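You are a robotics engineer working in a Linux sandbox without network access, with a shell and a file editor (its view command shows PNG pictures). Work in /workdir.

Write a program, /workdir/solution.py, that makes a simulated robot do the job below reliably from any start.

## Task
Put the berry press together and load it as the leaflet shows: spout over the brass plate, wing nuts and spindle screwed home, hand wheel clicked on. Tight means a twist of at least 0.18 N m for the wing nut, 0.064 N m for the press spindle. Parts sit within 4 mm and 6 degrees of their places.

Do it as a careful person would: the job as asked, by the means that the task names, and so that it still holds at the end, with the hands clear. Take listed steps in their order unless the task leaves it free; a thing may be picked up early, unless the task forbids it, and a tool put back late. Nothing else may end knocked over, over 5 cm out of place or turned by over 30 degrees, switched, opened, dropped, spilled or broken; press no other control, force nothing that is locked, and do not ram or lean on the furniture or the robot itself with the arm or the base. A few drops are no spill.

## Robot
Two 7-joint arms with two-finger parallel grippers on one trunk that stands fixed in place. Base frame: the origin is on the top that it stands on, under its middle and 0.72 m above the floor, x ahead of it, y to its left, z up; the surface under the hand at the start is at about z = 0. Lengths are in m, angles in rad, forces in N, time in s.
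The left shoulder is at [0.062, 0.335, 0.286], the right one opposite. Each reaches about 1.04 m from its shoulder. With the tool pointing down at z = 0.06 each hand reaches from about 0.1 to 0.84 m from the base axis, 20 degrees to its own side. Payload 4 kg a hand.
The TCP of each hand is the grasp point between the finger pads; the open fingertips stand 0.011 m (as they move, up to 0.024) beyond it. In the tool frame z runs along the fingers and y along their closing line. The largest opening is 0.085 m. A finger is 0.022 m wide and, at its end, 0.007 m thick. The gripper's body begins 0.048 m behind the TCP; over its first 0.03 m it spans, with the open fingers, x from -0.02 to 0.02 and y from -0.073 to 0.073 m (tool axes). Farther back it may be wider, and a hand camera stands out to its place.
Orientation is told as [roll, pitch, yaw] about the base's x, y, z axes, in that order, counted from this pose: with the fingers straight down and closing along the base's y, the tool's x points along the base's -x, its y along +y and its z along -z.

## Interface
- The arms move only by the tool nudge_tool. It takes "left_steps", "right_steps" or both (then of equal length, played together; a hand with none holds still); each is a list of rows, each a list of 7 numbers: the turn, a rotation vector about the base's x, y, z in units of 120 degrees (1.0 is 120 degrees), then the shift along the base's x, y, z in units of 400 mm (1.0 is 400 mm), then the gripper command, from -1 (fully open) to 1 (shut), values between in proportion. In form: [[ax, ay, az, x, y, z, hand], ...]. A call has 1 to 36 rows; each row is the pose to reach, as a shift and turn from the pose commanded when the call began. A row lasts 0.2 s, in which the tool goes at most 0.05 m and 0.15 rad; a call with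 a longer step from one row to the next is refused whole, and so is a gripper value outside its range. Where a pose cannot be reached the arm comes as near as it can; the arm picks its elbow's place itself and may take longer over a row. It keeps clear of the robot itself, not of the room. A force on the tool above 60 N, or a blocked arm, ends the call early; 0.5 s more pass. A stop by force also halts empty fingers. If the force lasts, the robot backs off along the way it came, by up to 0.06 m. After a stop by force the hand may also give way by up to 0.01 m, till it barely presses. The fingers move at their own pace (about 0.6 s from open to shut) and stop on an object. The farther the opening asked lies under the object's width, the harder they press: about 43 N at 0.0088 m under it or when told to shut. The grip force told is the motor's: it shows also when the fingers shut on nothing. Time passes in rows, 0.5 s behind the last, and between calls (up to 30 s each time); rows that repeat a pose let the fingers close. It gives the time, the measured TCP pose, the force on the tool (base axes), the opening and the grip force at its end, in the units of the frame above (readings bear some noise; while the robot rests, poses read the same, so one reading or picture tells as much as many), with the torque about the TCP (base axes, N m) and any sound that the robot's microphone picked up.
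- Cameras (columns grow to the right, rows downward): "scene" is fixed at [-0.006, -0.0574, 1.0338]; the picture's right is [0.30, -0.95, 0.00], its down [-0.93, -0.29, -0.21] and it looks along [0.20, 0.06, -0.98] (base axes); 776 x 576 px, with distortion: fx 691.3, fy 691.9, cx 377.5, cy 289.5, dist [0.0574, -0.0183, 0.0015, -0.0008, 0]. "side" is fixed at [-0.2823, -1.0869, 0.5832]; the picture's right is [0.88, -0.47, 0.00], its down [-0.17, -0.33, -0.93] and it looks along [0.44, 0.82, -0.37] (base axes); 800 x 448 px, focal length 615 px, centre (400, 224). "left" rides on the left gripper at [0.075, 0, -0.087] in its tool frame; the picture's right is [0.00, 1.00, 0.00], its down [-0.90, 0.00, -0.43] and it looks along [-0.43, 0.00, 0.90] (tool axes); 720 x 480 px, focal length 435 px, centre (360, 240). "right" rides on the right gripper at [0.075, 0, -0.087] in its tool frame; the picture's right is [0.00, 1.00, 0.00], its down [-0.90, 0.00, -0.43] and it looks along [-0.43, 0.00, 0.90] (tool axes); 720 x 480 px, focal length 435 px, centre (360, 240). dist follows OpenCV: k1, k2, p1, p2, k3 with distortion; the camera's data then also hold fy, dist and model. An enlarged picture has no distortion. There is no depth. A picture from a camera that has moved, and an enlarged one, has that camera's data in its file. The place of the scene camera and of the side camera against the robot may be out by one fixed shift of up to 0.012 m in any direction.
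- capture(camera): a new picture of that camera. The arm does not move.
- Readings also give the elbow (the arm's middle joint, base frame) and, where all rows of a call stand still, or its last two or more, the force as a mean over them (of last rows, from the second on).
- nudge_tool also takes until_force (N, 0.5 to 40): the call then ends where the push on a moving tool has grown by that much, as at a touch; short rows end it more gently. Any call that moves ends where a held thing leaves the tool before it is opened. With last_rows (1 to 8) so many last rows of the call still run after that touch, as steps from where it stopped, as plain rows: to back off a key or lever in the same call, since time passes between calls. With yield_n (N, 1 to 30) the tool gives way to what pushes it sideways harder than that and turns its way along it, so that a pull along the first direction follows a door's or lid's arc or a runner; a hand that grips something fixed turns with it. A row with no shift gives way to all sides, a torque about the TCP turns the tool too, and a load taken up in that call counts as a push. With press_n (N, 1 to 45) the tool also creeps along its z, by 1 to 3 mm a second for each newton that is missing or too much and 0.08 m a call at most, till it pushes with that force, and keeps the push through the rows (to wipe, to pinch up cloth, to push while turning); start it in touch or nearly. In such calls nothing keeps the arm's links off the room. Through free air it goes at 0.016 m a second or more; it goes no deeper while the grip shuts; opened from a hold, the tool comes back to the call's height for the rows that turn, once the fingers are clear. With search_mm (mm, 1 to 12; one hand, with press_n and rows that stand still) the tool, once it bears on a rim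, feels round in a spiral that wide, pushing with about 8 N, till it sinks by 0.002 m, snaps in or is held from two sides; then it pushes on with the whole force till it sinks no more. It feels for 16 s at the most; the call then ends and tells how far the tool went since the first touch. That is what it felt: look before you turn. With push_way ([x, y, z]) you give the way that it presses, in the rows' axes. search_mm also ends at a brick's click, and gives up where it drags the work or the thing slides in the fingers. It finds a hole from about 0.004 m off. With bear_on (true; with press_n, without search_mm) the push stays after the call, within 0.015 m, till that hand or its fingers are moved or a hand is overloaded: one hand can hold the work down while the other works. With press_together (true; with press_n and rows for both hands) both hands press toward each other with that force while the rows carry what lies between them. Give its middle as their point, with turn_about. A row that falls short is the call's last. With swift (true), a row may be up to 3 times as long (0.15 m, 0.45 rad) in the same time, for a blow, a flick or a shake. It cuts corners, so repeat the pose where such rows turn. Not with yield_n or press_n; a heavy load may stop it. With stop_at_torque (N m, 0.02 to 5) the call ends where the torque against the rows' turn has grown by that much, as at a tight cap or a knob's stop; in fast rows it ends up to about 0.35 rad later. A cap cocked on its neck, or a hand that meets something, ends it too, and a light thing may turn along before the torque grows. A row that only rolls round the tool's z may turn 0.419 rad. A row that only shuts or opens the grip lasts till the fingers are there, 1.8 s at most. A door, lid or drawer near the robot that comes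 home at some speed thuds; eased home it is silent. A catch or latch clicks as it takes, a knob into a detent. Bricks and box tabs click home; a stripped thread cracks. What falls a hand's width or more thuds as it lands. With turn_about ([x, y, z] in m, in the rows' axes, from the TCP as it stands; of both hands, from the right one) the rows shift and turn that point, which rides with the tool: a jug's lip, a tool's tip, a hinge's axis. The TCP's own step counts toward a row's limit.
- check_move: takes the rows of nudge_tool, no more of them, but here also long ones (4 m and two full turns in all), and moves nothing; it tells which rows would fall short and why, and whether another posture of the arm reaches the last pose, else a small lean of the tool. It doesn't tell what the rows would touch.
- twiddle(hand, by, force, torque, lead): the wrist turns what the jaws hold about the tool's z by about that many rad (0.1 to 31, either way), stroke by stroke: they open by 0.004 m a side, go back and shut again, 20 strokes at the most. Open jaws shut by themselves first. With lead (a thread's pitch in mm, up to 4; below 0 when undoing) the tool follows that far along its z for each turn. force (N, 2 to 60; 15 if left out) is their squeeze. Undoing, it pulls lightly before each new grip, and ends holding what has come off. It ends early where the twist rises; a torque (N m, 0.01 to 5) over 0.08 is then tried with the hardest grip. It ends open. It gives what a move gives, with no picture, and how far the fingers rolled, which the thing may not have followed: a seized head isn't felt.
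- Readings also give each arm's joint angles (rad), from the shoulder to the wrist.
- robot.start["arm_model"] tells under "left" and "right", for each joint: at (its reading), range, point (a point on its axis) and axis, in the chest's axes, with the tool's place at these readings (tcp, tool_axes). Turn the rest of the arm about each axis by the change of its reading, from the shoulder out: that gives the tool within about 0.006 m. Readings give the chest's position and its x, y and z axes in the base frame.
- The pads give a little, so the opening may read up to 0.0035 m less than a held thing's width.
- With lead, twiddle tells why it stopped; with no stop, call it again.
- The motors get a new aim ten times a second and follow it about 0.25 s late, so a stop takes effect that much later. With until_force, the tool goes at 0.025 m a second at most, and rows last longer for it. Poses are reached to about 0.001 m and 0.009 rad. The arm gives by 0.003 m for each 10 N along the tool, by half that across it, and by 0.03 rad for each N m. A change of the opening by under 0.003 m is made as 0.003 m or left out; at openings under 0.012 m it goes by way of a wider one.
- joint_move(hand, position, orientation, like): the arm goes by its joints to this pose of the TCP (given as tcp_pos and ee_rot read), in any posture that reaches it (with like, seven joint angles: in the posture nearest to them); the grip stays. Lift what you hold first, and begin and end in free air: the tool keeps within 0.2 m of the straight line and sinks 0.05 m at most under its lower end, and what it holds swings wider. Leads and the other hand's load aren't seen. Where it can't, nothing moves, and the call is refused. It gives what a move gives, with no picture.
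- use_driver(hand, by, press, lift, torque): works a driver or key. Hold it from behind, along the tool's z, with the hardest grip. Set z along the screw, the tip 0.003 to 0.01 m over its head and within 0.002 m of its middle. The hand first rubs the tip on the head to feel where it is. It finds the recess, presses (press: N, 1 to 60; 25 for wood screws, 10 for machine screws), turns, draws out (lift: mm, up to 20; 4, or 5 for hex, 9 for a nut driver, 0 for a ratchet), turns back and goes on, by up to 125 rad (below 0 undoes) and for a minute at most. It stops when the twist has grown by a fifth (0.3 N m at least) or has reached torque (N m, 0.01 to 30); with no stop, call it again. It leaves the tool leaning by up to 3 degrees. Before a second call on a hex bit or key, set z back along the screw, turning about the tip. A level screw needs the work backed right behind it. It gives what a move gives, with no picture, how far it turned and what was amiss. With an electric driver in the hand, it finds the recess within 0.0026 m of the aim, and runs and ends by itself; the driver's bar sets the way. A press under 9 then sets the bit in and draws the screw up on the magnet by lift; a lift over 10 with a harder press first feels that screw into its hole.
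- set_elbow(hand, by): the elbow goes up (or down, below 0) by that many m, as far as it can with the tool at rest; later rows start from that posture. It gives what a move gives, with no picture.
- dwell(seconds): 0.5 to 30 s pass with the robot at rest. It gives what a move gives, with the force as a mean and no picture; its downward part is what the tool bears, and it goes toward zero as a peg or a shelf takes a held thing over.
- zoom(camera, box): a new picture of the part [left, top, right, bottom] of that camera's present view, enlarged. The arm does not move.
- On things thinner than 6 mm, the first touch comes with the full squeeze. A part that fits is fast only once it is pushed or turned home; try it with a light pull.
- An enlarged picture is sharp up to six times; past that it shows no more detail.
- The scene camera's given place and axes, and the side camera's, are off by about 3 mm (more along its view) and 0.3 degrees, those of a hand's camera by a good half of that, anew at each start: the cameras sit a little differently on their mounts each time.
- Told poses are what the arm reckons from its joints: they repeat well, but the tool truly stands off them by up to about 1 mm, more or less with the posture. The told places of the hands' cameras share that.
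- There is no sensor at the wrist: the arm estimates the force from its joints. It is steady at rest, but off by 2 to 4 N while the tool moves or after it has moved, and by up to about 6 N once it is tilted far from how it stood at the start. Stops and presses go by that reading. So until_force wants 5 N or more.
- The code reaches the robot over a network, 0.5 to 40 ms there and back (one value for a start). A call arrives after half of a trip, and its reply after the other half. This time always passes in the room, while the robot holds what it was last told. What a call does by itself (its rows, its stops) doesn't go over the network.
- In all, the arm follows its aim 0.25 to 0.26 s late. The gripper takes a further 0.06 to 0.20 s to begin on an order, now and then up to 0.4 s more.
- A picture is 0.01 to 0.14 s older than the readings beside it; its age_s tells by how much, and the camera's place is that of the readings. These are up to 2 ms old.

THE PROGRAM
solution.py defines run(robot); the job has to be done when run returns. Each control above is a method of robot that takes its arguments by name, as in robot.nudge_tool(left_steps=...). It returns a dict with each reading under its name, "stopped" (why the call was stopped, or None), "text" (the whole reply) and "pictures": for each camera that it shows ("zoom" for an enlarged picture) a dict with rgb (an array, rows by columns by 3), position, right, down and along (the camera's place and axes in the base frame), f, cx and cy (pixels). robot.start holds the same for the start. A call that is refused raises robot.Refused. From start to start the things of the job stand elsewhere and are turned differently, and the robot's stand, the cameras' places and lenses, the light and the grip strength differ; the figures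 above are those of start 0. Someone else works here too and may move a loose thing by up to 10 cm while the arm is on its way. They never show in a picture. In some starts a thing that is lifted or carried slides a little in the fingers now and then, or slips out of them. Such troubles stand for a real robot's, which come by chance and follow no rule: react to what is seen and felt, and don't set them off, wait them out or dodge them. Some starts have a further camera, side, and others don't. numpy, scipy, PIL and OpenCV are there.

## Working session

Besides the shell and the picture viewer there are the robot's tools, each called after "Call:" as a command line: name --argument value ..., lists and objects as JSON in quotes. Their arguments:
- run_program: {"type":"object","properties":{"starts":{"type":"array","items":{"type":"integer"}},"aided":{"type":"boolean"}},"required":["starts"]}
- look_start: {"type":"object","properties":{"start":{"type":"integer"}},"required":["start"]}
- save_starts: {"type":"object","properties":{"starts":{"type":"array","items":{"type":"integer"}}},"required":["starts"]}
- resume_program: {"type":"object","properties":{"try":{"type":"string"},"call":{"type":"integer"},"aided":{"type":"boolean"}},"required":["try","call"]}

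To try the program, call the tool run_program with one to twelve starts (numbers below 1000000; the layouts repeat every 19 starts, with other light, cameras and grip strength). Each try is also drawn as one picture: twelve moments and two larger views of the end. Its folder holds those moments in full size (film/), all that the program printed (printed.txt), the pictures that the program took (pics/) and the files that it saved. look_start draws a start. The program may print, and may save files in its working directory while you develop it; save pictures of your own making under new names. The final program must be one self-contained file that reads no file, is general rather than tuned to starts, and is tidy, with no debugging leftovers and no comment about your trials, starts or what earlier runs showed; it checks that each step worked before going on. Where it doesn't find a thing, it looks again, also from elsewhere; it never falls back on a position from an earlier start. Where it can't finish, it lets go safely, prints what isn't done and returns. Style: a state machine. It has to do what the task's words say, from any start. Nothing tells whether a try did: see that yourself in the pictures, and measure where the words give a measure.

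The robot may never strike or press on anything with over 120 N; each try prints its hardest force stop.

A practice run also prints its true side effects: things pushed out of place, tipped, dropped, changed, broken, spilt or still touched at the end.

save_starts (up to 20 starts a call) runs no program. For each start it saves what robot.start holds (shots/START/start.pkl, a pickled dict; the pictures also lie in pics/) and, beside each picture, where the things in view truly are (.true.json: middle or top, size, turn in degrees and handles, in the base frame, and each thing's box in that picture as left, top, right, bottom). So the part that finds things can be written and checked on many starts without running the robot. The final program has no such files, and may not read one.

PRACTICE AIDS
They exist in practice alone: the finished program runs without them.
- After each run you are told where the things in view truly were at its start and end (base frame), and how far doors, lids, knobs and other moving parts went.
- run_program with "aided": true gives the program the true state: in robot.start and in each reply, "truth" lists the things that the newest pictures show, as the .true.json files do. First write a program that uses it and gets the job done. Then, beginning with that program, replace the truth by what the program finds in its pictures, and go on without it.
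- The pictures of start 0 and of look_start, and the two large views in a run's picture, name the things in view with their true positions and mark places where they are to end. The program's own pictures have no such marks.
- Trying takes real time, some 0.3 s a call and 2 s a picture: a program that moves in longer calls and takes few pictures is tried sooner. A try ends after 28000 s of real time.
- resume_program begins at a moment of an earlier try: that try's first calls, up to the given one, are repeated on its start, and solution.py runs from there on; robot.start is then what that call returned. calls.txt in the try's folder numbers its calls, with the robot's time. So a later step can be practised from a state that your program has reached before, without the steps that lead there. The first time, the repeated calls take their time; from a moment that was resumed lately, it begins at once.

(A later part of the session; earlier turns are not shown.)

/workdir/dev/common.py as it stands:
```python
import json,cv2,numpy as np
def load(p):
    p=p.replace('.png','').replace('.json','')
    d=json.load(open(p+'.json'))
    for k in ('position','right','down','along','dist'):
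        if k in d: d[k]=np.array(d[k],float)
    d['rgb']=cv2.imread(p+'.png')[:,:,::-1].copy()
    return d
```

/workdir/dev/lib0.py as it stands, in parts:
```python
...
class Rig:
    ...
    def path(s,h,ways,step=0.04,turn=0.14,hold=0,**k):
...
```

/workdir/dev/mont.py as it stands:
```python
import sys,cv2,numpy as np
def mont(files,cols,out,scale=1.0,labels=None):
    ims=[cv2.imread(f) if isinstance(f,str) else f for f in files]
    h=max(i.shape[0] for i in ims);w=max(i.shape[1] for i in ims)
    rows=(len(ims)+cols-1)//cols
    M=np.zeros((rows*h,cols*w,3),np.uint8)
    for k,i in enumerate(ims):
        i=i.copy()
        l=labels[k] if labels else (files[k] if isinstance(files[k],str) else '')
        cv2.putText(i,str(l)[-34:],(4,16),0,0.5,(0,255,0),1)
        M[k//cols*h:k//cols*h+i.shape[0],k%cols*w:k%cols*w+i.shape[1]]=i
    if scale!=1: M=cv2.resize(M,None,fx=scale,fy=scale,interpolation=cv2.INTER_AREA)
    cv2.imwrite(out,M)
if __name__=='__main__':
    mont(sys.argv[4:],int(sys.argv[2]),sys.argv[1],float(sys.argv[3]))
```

Call:
run_program --starts '[12]' --aided true

```text
start 12: the program ran to its end; ended at 196 s after 114 calls; force stops 0; side effects: none; picture: runs/003_start12/film.png
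truly, at the start (base frame, m): press foot middle [0.28, -0.023, 0.07], turned 79.0 degrees; juice pan middle [0.431, 0.179, 0.022], turned -147.0 degrees; strainer plate middle [0.258, 0.162, 0.017], turned 28.0 degrees; slatted cage middle [0.213, 0.318, 0.037], turned 100.0 degrees; berry pouch middle [0.176, -0.224, 0.018], turned 169.0 degrees; press plate middle [0.167, -0.414, 0.012], turned 9.0 degrees; thrust block middle [0.187, -0.306, 0.011], turned -77.0 degrees; press yoke middle [0.342, -0.295, 0.019], turned -90.0 degrees; wing nut middle [0.391, -0.209, 0.02], turned -45.0 degrees; wing nut middle [0.456, -0.243, 0.02], turned -142.0 degrees; press spindle middle [0.352, -0.169, 0.015], turned 47.0 degrees; hand wheel middle [0.5, 0.325, 0.019], turned 148.0 degrees; berry press leaflet middle [0.621, -0.02, 0.133], turned -90.0 degrees; left berry press parts board middle [0.365, 0.229, 0.005], turned -92.0 degrees; right berry press parts board middle [0.357, -0.295, 0.019], turned -90.0 degrees
truly, at the end (base frame, m): press foot middle [0.28, -0.023, 0.07], turned 79.0 degrees; juice pan middle [0.431, 0.179, 0.022], turned -147.0 degrees; strainer plate middle [0.258, 0.162, 0.017], turned 28.0 degrees; slatted cage middle [0.213, 0.318, 0.037], turned 100.0 degrees; berry pouch middle [0.176, -0.224, 0.018], turned 169.0 degrees; press plate middle [0.167, -0.414, 0.012], turned 9.0 degrees; thrust block middle [0.187, -0.306, 0.011], turned -77.0 degrees; press yoke middle [0.342, -0.295, 0.019], turned -90.0 degrees; wing nut middle [0.391, -0.209, 0.02], turned -45.0 degrees; wing nut middle [0.456, -0.243, 0.02], turned -142.0 degrees; press spindle middle [0.352, -0.169, 0.015], turned 47.0 degrees; hand wheel middle [0.5, 0.325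, 0.019], turned 148.0 degrees; right berry press parts board middle [0.357, -0.295, 0.019], turned -90.0 degrees; left berry press parts board middle [0.365, 0.229, 0.005], turned -92.0 degrees
, 1.426, 0.234] None []
64 press plate -10 30
67 thrust block right [0.2108, -0.3063, 0.1402] [0.0, -0.211, 3.138] F [1.5, 1.7, 1.1] T [-0.26, 0.28, 0.12] gap 0.085 0.0 q [-0.363, 0.131, -0.51, 2.438, 0.045, 0.798, -0.188] None []
68 thrust block 0 60
71 thrust block right [0.3239, -0.3055, 0.1408] [0.002, -0.731, 3.138] F [1.0, 1.6, 1.6] T [-0.23, 0.04, 0.25] gap 0.085 0.1 q [-0.023, 0.695, -0.11, 1.744, 0.01, 1.436, -0.096] None []
72 thrust block 0 30
75 press yoke right [0.3083, -0.2948, 0.1461] [0.007, 0.225, 3.142] F [0.6, 0.7, 1.9] T [-0.05, 0.1, 0.0] gap 0.085 0.0 q [-0.347, 0.03, -0.55, 2.512, 0.178, 0.391, -0.36] None []
76 press yoke 0 85
79 press yoke right [0.4474, -0.3334, 0.1715] [-0.005, -0.555, 2.789] F [0.9, 2.8, 0.9] T [-0.33, 0.05, 0.21] gap 0.085 0.0 q [-0.255, 0.738, -0.246, 1.405, -0.01, 1.541, -0.325] None []
80 press yoke -20 40
83 wing nut right [0.3625, -0.1916, 0.1476] [0.002, 0.229, 2.618] F [-0.6, -0.2, 1.5] T [0.13, 0.01, 0.06] gap 0.085 0.1 q [1.346, 0.316, 0.906, 2.246, -0.098, 0.574, -0.923] None []
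84 wing nut -30 85
87 wing nut right [0.4791, -0.2978, 0.1625] [-0.002, -0.644, 2.36] F [0.2, 3.5, 1.1] T [-0.41, 0.12, 0.15] gap 0.085 0.0 q [-0.147, 0.784, 0.059, 1.372, -0.38, 1.553, -0.463] None []
88 wing nut -45 35
91 wing nut right [0.3476, -0.3265, 0.1618] [0.002, -0.643, 1.222] F [0.3, 1.9, 1.6] T [-0.12, 0.06, -0.1] gap 0.085 0.0 q [-0.066, 0.375, 0.749, 2.344, -0.935, 1.124, -0.41] None []
92 wing nut -110 35
95 press spindle right [0.3232, -0.1517, 0.1431] [-0.002, 0.225, 2.622] F [-0.4, 1.8, 1.7] T [-0.24, 0.16, -0.01] gap 0.085 0.0 q [1.55, 0.326, 0.935, 2.264, -0.096, 0.592, -1.096] None []
96 press spindle -30 85
99 press spindle right [0.4349, -0.246, 0.1678] [0.0, -0.56, 2.388] F [-0.2, 2.4, 0.6] T [-0.3, 0.04, 0.16] gap 0.085 0.1 q [0.124, 0.641, 0.29, 1.616, -0.482, 1.424, -0.401] None []
100 press spindle -43 40
103 holder right [0.426, -0.3697, 0.1554] [-0.005, 0.134, 2.614] F [0.2, 0.9, 2.1] T [-0.02, 0.03, -0.1] gap 0.085 0.1 q [0.208, 0.278, 0.333, 2.121, -0.066, 0.634, -0.367] None []
104 holder -30 80
107 holder right [0.5076, -0.4884, 0.1672] [0.0, -0.646, 2.094] F [0.4, 3.1, 0.1] T [-0.32, 0.12, 0.04] gap 0.085 0.0 q [-0.658, 0.956, -0.291, 1.026, -0.126, 1.717, -0.609] None []
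108 holder -60 35
111 press foot right [0.2973, -0.0531, 0.2955] [0.002, -0.033, 2.093] F [1.2, 0.3, 1.2] T [0.03, 0.08, 0.06] gap 0.085 0.0 q [1.525, 0.175, 0.826, 1.756, -0.169, 1.265, -1.705] None []
112 press foot -60 70
```

```bash
cd /workdir; R=runs/003_start12; ls $R $R/pics | tr '\n' ' '; grep -i refus $R/printed.txt; head -1 $R/printed.txt; F=($R/pics/*zoom.png); python3 dev/mont.py view/a.png 3 0.9 ${F[@]:0:9};  python3 dev/mont.py view/b.png 3 0.9 ${F[@]:9:9}; python3 dev/mont.py view/c.png 3 0.9 ${F[@]:18:9}
```

```text
runs/003_start12: calls.txt film film.png log.pkl pics printed.txt solution.py  runs/003_start12/pics: 000_left.json 000_left.png 000_right.json 000_right.png 000_scene.json 000_scene.png 000_side.json 000_side.png 009_zoom.json 009_zoom.png 014_zoom.json 014_zoom.png 019_zoom.json 019_zoom.png 024_zoom.json 024_zoom.png 029_zoom.json 029_zoom.png 034_zoom.json 034_zoom.png 039_zoom.json 039_zoom.png 044_zoom.json 044_zoom.png 049_zoom.json 049_zoom.png 054_zoom.json 054_zoom.png 059_zoom.json 059_zoom.png 067_zoom.json 067_zoom.png 072_zoom.json 072_zoom.png 076_zoom.json 076_zoom.png 081_zoom.json 081_zoom.png 086_zoom.json 086_zoom.png 091_zoom.json 091_zoom.png 095_zoom.json 095_zoom.png 100_zoom.json 100_zoom.png 105_zoom.json 105_zoom.png 110_zoom.json 110_zoom.png 114_zoom.json 114_zoom.png 119_zoom.json 119_zoom.png 124_zoom.json 124_zoom.png 128_zoom.json 128_zoom.png 133_zoom.json 133_zoom.png 138_zoom.json 138_zoom.png {'name': 'press foot', 'centre': [0.28, -0.023, 0.07], 'size': [0.172, 0.134, 0.139], 'yaw': 79.0, 'tilt': 0, 'foot_top_z': [0.0, 0.139]}
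```

View /workdir/view/a.png

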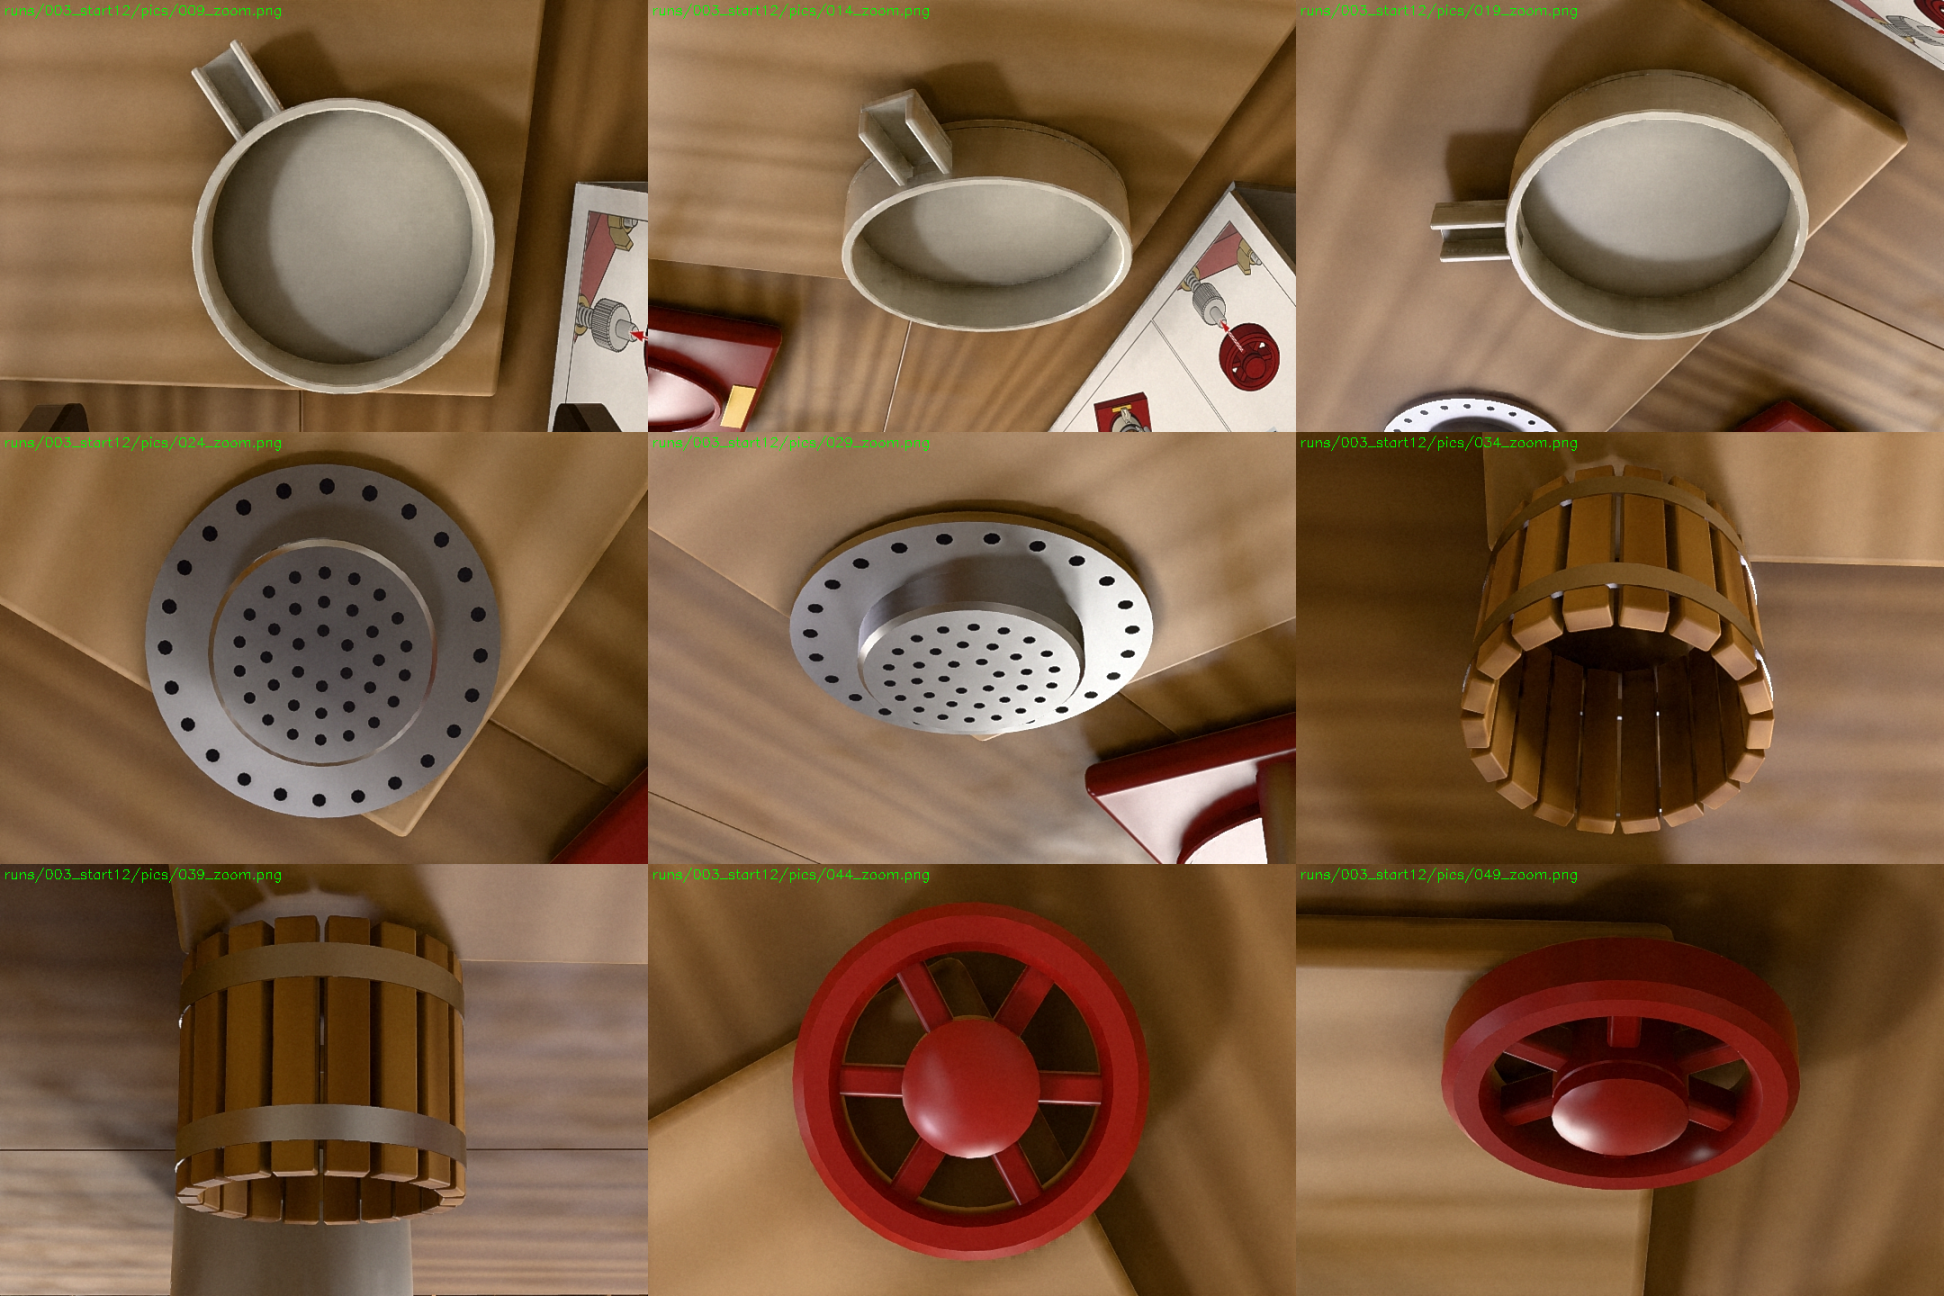

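View /workdir/view/b.png

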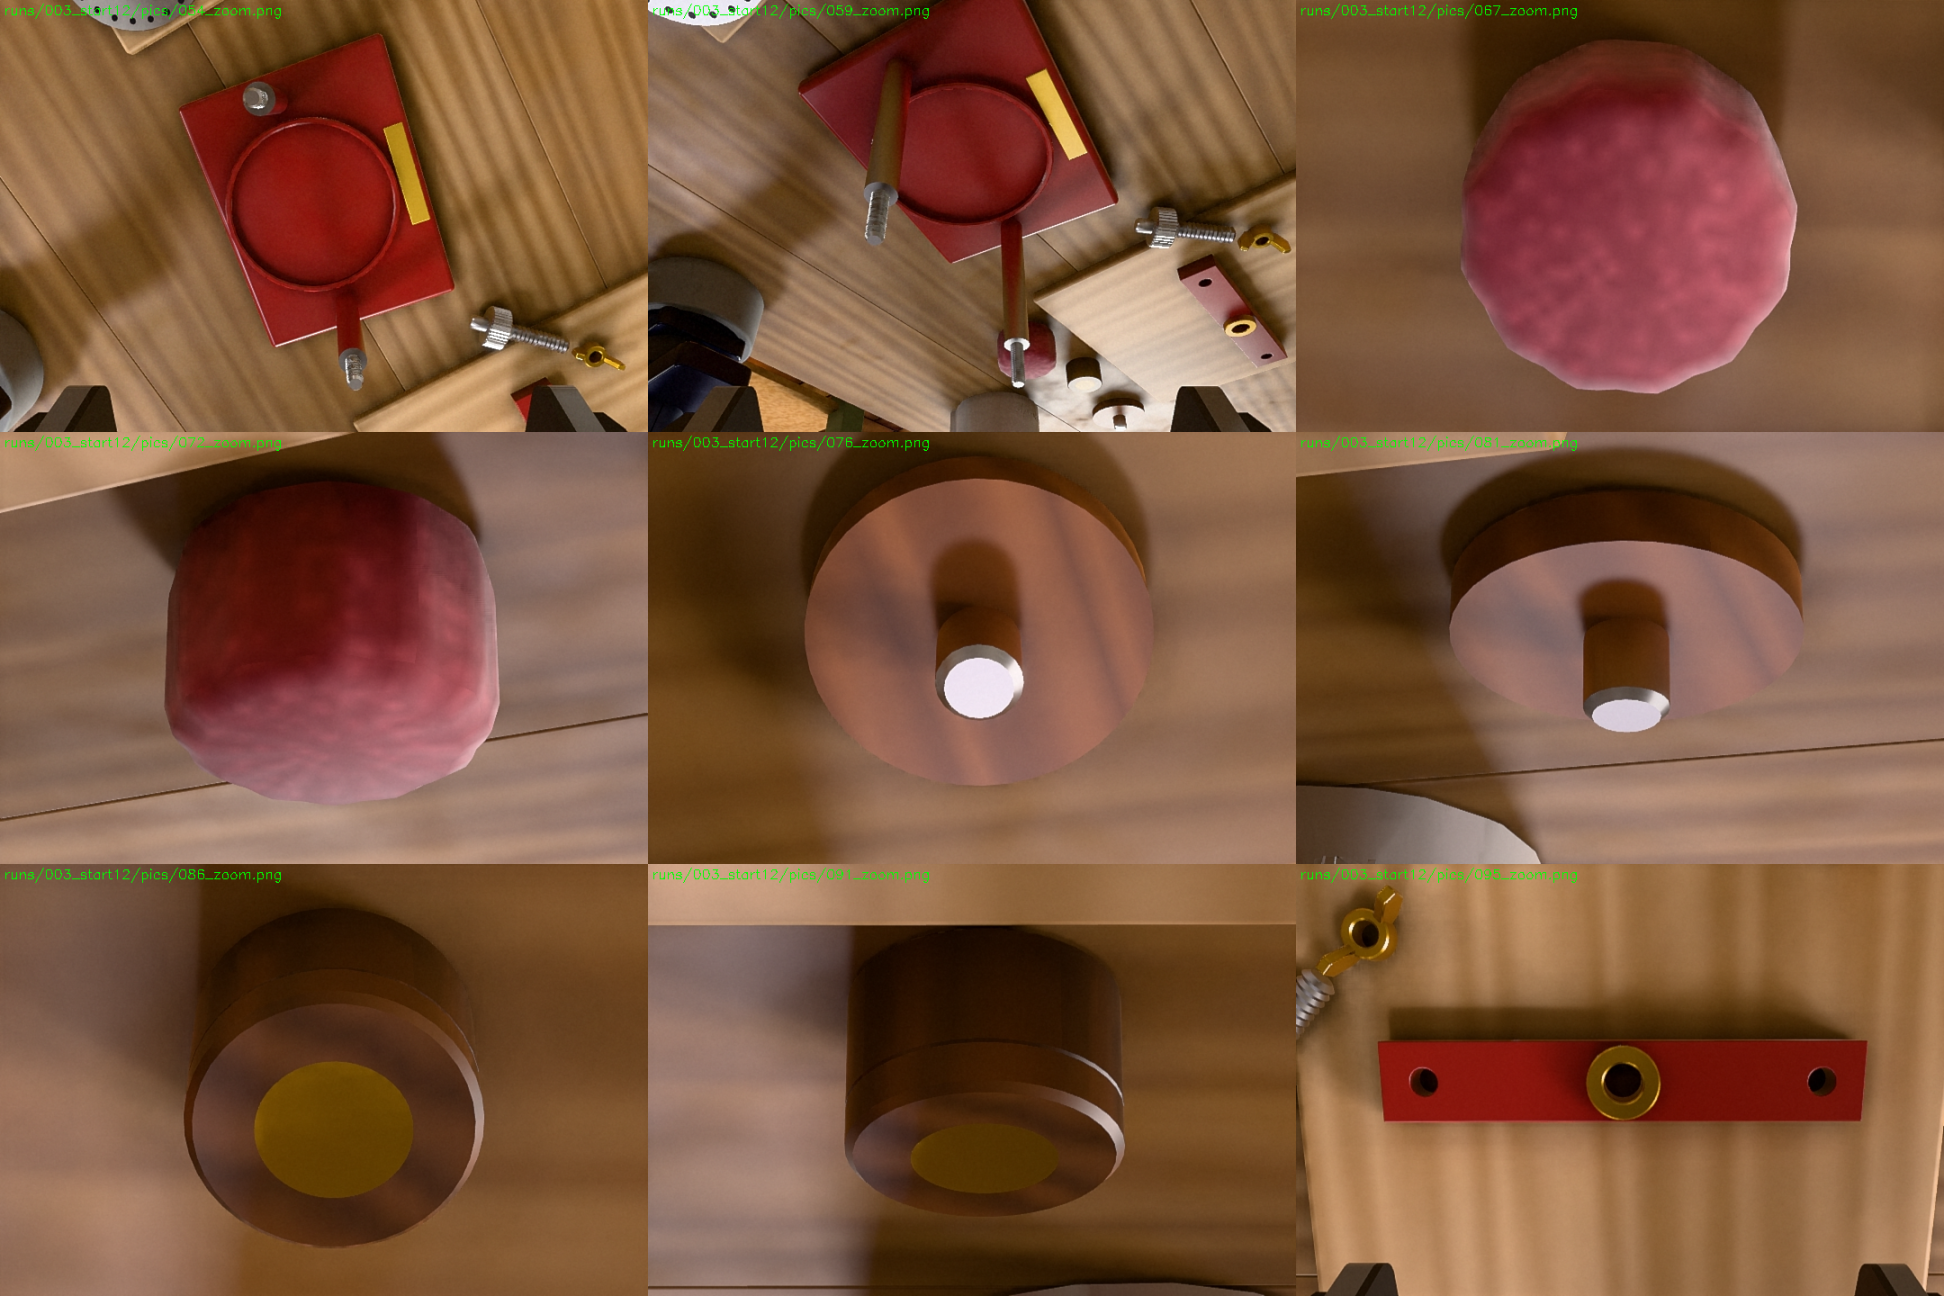

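View /workdir/view/c.png

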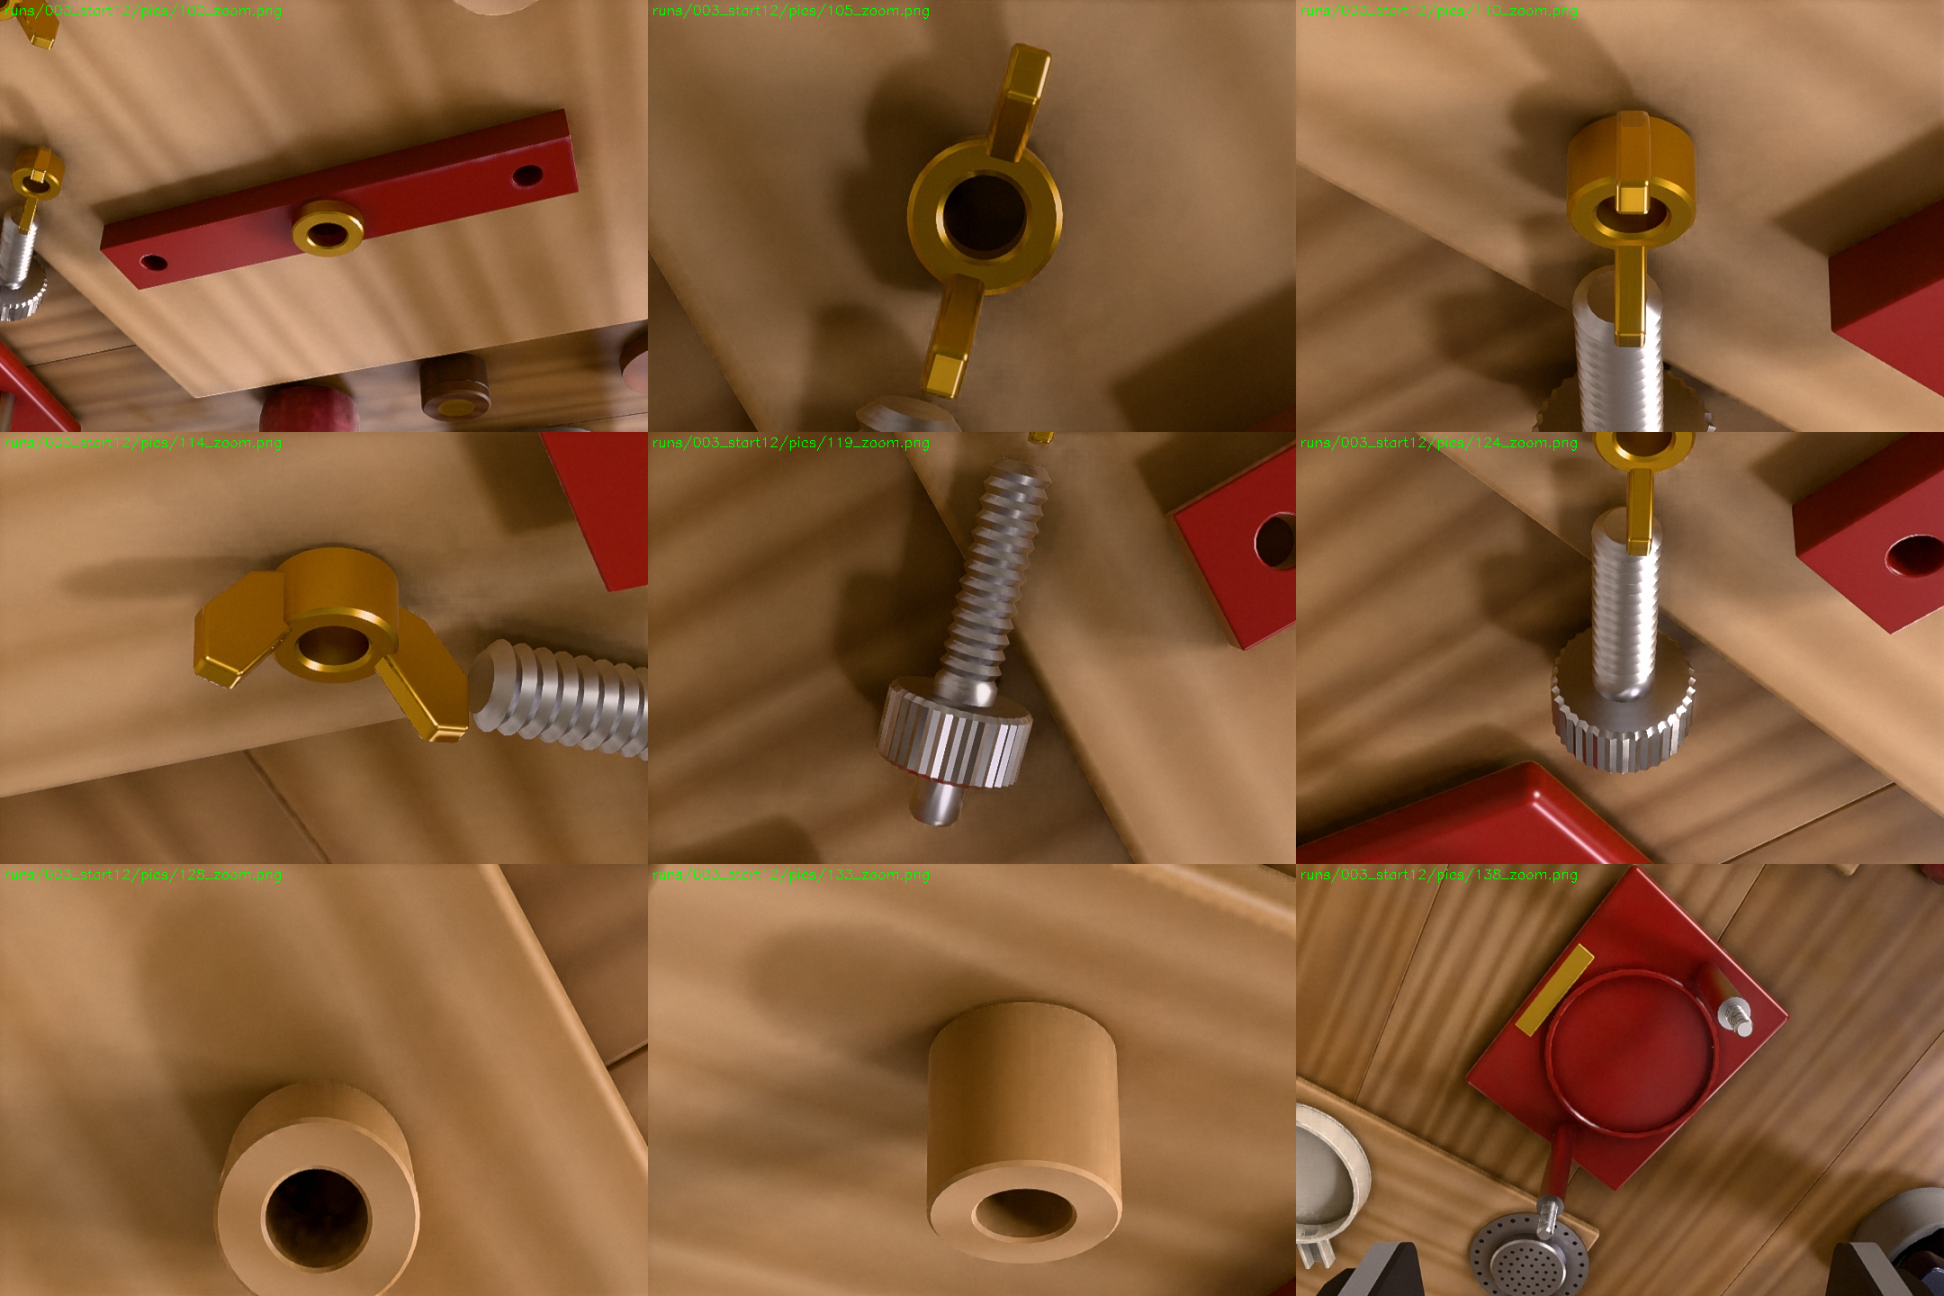

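```bash
cd /workdir; cat > dev/e1.py <<'E'
import sys; sys.path.insert(0,'dev')
from common import *
from mont import mont
import time
def edgels(rgb):
    im=np.sqrt(rgb.astype(np.float32)+12)*20
    def grad(s):
        b=cv2.GaussianBlur(im,(0,0),s)
        return cv2.Sobel(b,-1,1,0,scale=1/8),cv2.Sobel(b,-1,0,1,scale=1/8)
    gx,gy=grad(0.9); hx,hy=grad(3.0)
    a,b,c=(gx*gx).sum(2),(gx*gy).sum(2),(gy*gy).sum(2)
    mag=np.sqrt((a+c)/2+np.sqrt((a-c)**2/4+b*b))
    th=0.5*np.arctan2(cv2.GaussianBlur(2*b,(0,0),1.0),cv2.GaussianBlur(a-c,(0,0),1.0))
    nx,ny=np.cos(th),np.sin(th)
    sharp=np.linalg.norm((gx-hx)*nx[...,None]+(gy-hy)*ny[...,None],axis=2)
    v,u=np.indices(mag.shape,dtype=np.float32)
    p=cv2.remap(mag,u+nx,v+ny,cv2.INTER_LINEAR);m=cv2.remap(mag,u-nx,v-ny,cv2.INTER_LINEAR)
    noise=np.median(sharp)
    pk=(mag>=p)&(mag>m)&(sharp>2.0*noise)&(sharp>0.3*mag)&(mag>2.2*noise)
    n,lab,st,_=cv2.connectedComponentsWithStats(pk.astype(np.uint8))
    tot=np.bincount(lab[pk],sharp[pk]/noise-2,n)
    pk&=(tot>14)[lab]
    print(noise,pk.sum())
    return pk
ims=[]
for k in ('009','034','076','086','114','119','138','024'):
    d=load(f'runs/003_start12/pics/{k}_zoom'); t=time.time(); pk=edgels(d['rgb']); 
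    ims.append(np.dstack([(~pk).astype(np.uint8)*255]*3))
print(time.time()-t)
ims.append(np.dstack([(~edgels(load('shots/10/pics/000_right')['rgb'])).astype(np.uint8)*255]*3))
mont(ims,3,'view/a.png',0.75)
E
python3 dev/e1.py
```

```text
1.0124948 12191
1.2547508 12288
0.5679165 7085
0.6464709 6384
0.6023693 10052
0.67368495 11033
0.9623829 16494
1.1034838 9665
0.05424380302429199
2.1650503 25726
```

View /workdir/view/a.png

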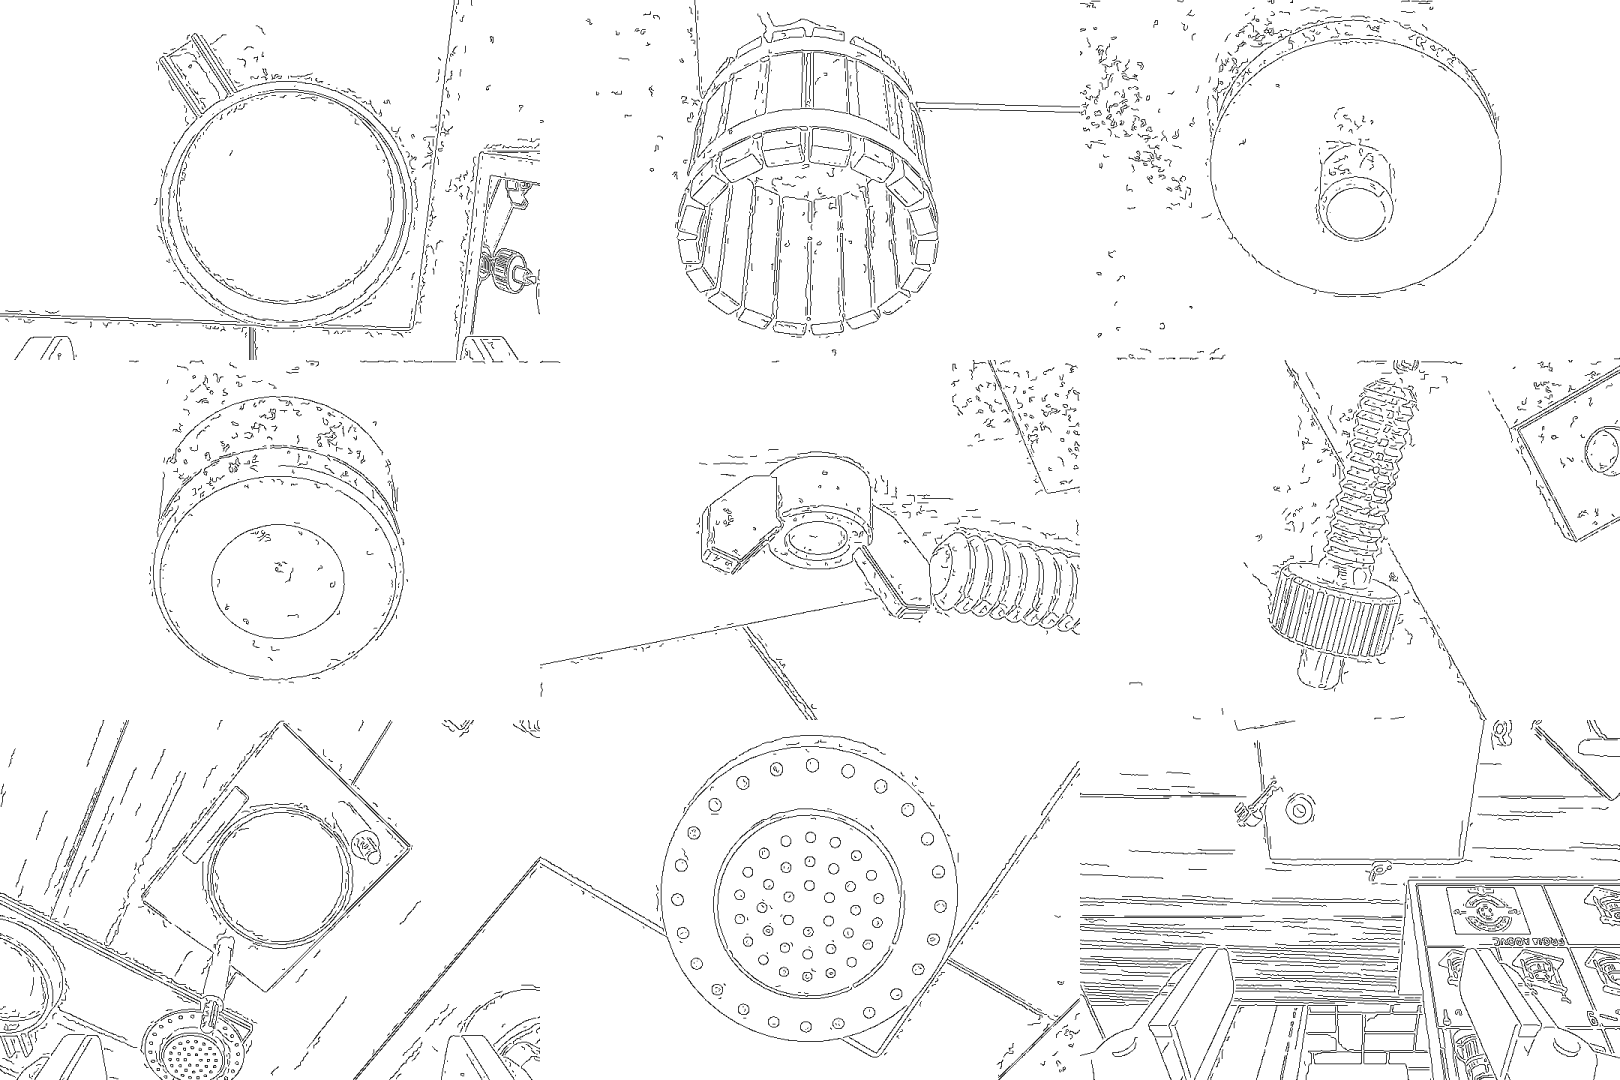

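```bash
cd /workdir; cat > dev/m1.py <<'E'
import sys; sys.path.insert(0,'dev')
from common import *
from scipy.spatial.transform import Rotation as Rot
np.set_printoptions(precision=1,suppress=True)
def ray(k,u,v):
    d=json.load(open(f'runs/003_start12/pics/{k}_zoom.json')); u=(u%648)/.9; v=(v%432)/.9
    r=np.array(d['right'])*(u-d['cx'])/d['f']+np.array(d['down'])*(v-d['cy'])/d['f']+d['along']
    return np.array(d['position']),r/np.linalg.norm(r)
def tri(*obs):
    A=0;b=0
    for o in obs:
        p,r=ray(*o); M=np.eye(3)-np.outer(r,r); A=A+M; b=b+M@p
    return np.linalg.solve(A,b)
def onz(k,u,v,z):
    p,r=ray(k,u,v); return p+r*(z-p[2])/r[2]
def loc(X,c,yaw): return Rot.from_euler('z',-yaw,degrees=True).apply(X-c)*1000
F=lambda X:loc(X,[.28,-.023,0],79)
print('corner',F(tri(('054',180,110),('059',799,94))),F(tri(('054',453,288),('059',1117,203),('138',1636,868))),F(tri(('054',275,345),('059',952,262),('138',1787,1018))))
print('brass',F(tri(('054',384,127),('059',1026,75),('138',1531,1036))),F(tri(('054',430,220),('059',1087,153),('138',1580,944))))
print('stud',F(tri(('054',256,98),('059',875,239),('138',1546,1234))),F(tri(('054',356,384),('059',1019,384),('138',1745,1029))))
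print('shoulder',F(tri(('054',259,98),('059',880,193),('138',1552,1204))),F(tri(('054',353,362),('059',1016,344),('138',1734,1014))))
print('ring',[F(onz('054',u,v,.019)) for u,v in ((226,205),(400,205),(313,117),(313,292))])
P=lambda X:loc(X,[.431,.179,.01],-147)
print('spout',P(tri(('009',192,72),('014',859,113),('019',1441,262))),P(tri(('009',237,40),('014',912,97),('019',1431,224))),P(tri(('009',239,141),('014',906,185),('019',1510,261))))
Y=lambda X:loc(X,[.342,-.295,.01],-90)
print('yoke',Y(tri(('095',1379,1042),('100',100,249))),Y(tri(('095',1861,1120),('100',578,191))),Y(tri(('095',1423,1082),('100',153,263))),Y(tri(('095',1822,1082),('100',527,176))),Y(tri(('095',1623,1084),('100',327,235))))
print([Y(onz('095',u,v,z)) for u,v,z in ((1408,1082,.022),(1438,1082,.022),(1586,1084,.028),(1661,1084,.028),(1604,1083,.028),(1642,1083,.028))])
def onp(k,u,v,c,yaw,y):
    p,r=ray(k,u,v); R=Rot.from_euler('z',-yaw,degrees=True); p=R.apply(p-c); r=R.apply(r); return (p+r*(y-p[1])/r[1])*1000
print('wing',[onp('114',u,v,[.391,-.209,.01],-45,-.002) for u,v in ((284,572),(250,572),(198,609),(193,668),(232,682),(286,634),(400,610),(424,620),(466,680),(468,733),(432,738),(380,668))])
S=lambda X:loc(X,[.352,-.169,0],0)
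print('spindle',[S(onz('119',u,v,z)) for u,v,z in ((1023,458,.0175),(970,680,.015),(890,680,.0145),(1033,717,.0145),(877,742,.014),(1020,778,.014),(911,808,.013),(956,820,.013),(932,822,.013))])
E
python3 dev/m1.py
```

```text
corner [82.8 65.9 14.2] [-84.9 -63.1  12.7] [-84.   65.4  13.4]
brass [ 31.1 -49.6  11.8] [-33.5 -60.8  15. ]
stud [ 67.4   8.3 137.8] [-69.8   8.1 139.5]
shoulder [ 67.8   9.1 109.5] [-69.8   8.6 112.4]
ring [array([19.1, 59.5, 19. ]), array([-17. , -45.8,  19. ]), array([ 52. , -10.9,  19. ]), array([-54. ,  26.1,  19. ])]
spout [  9.4 -64.2  17.4] [ -7.8 -64.1  17.2] [  7.2 -38.   23.6]
yoke [-81.9  12.6  12.1] [ 83.7 -14.6  12.6] [-67.8  -0.9  12.6] [69.1 -1.4 12.9] [ 0.7 -1.3 18.1]
[array([-72.9,  -1. ,  12. ]), array([-62.7,  -1.1,  12. ]), array([-11.6,  -1.4,  18. ]), array([13.6, -1.4, 18. ]), array([-5.5, -1.1, 18. ]), array([ 7.2, -1.1, 18. ])]
wing [array([ 5.6, -2. ,  0.8]), array([10.2, -2. ,  2.3]), array([16.8, -2. ,  9.8]), array([17.2, -2. , 18.5]), array([12.2, -2. , 19. ]), array([ 5.3, -2. , 10. ]), array([-10.3,  -2. ,   1.7]), array([-13.6,  -2. ,   2.2]), array([-19.4,  -2. ,   9.6]), array([-19.4,  -2. ,  17.5]), array([-14.3,  -2. ,  19.6]), array([-7.4, -2. , 11.3])]
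spindle [array([ 23.7, -24.9,  17.5]), array([-6.2,  3.1, 15. ]), array([ 1.2, 16.1, 14.5]), array([-18.2,  -3.7,  14.5]), array([-7.7, 24.3, 14. ]), array([-27.3,   4.2,  14. ]), array([-22.2,  25.4,  13. ]), array([-28.6,  19. ,  13. ]), array([-26.6,  23.3,  13. ])]
```

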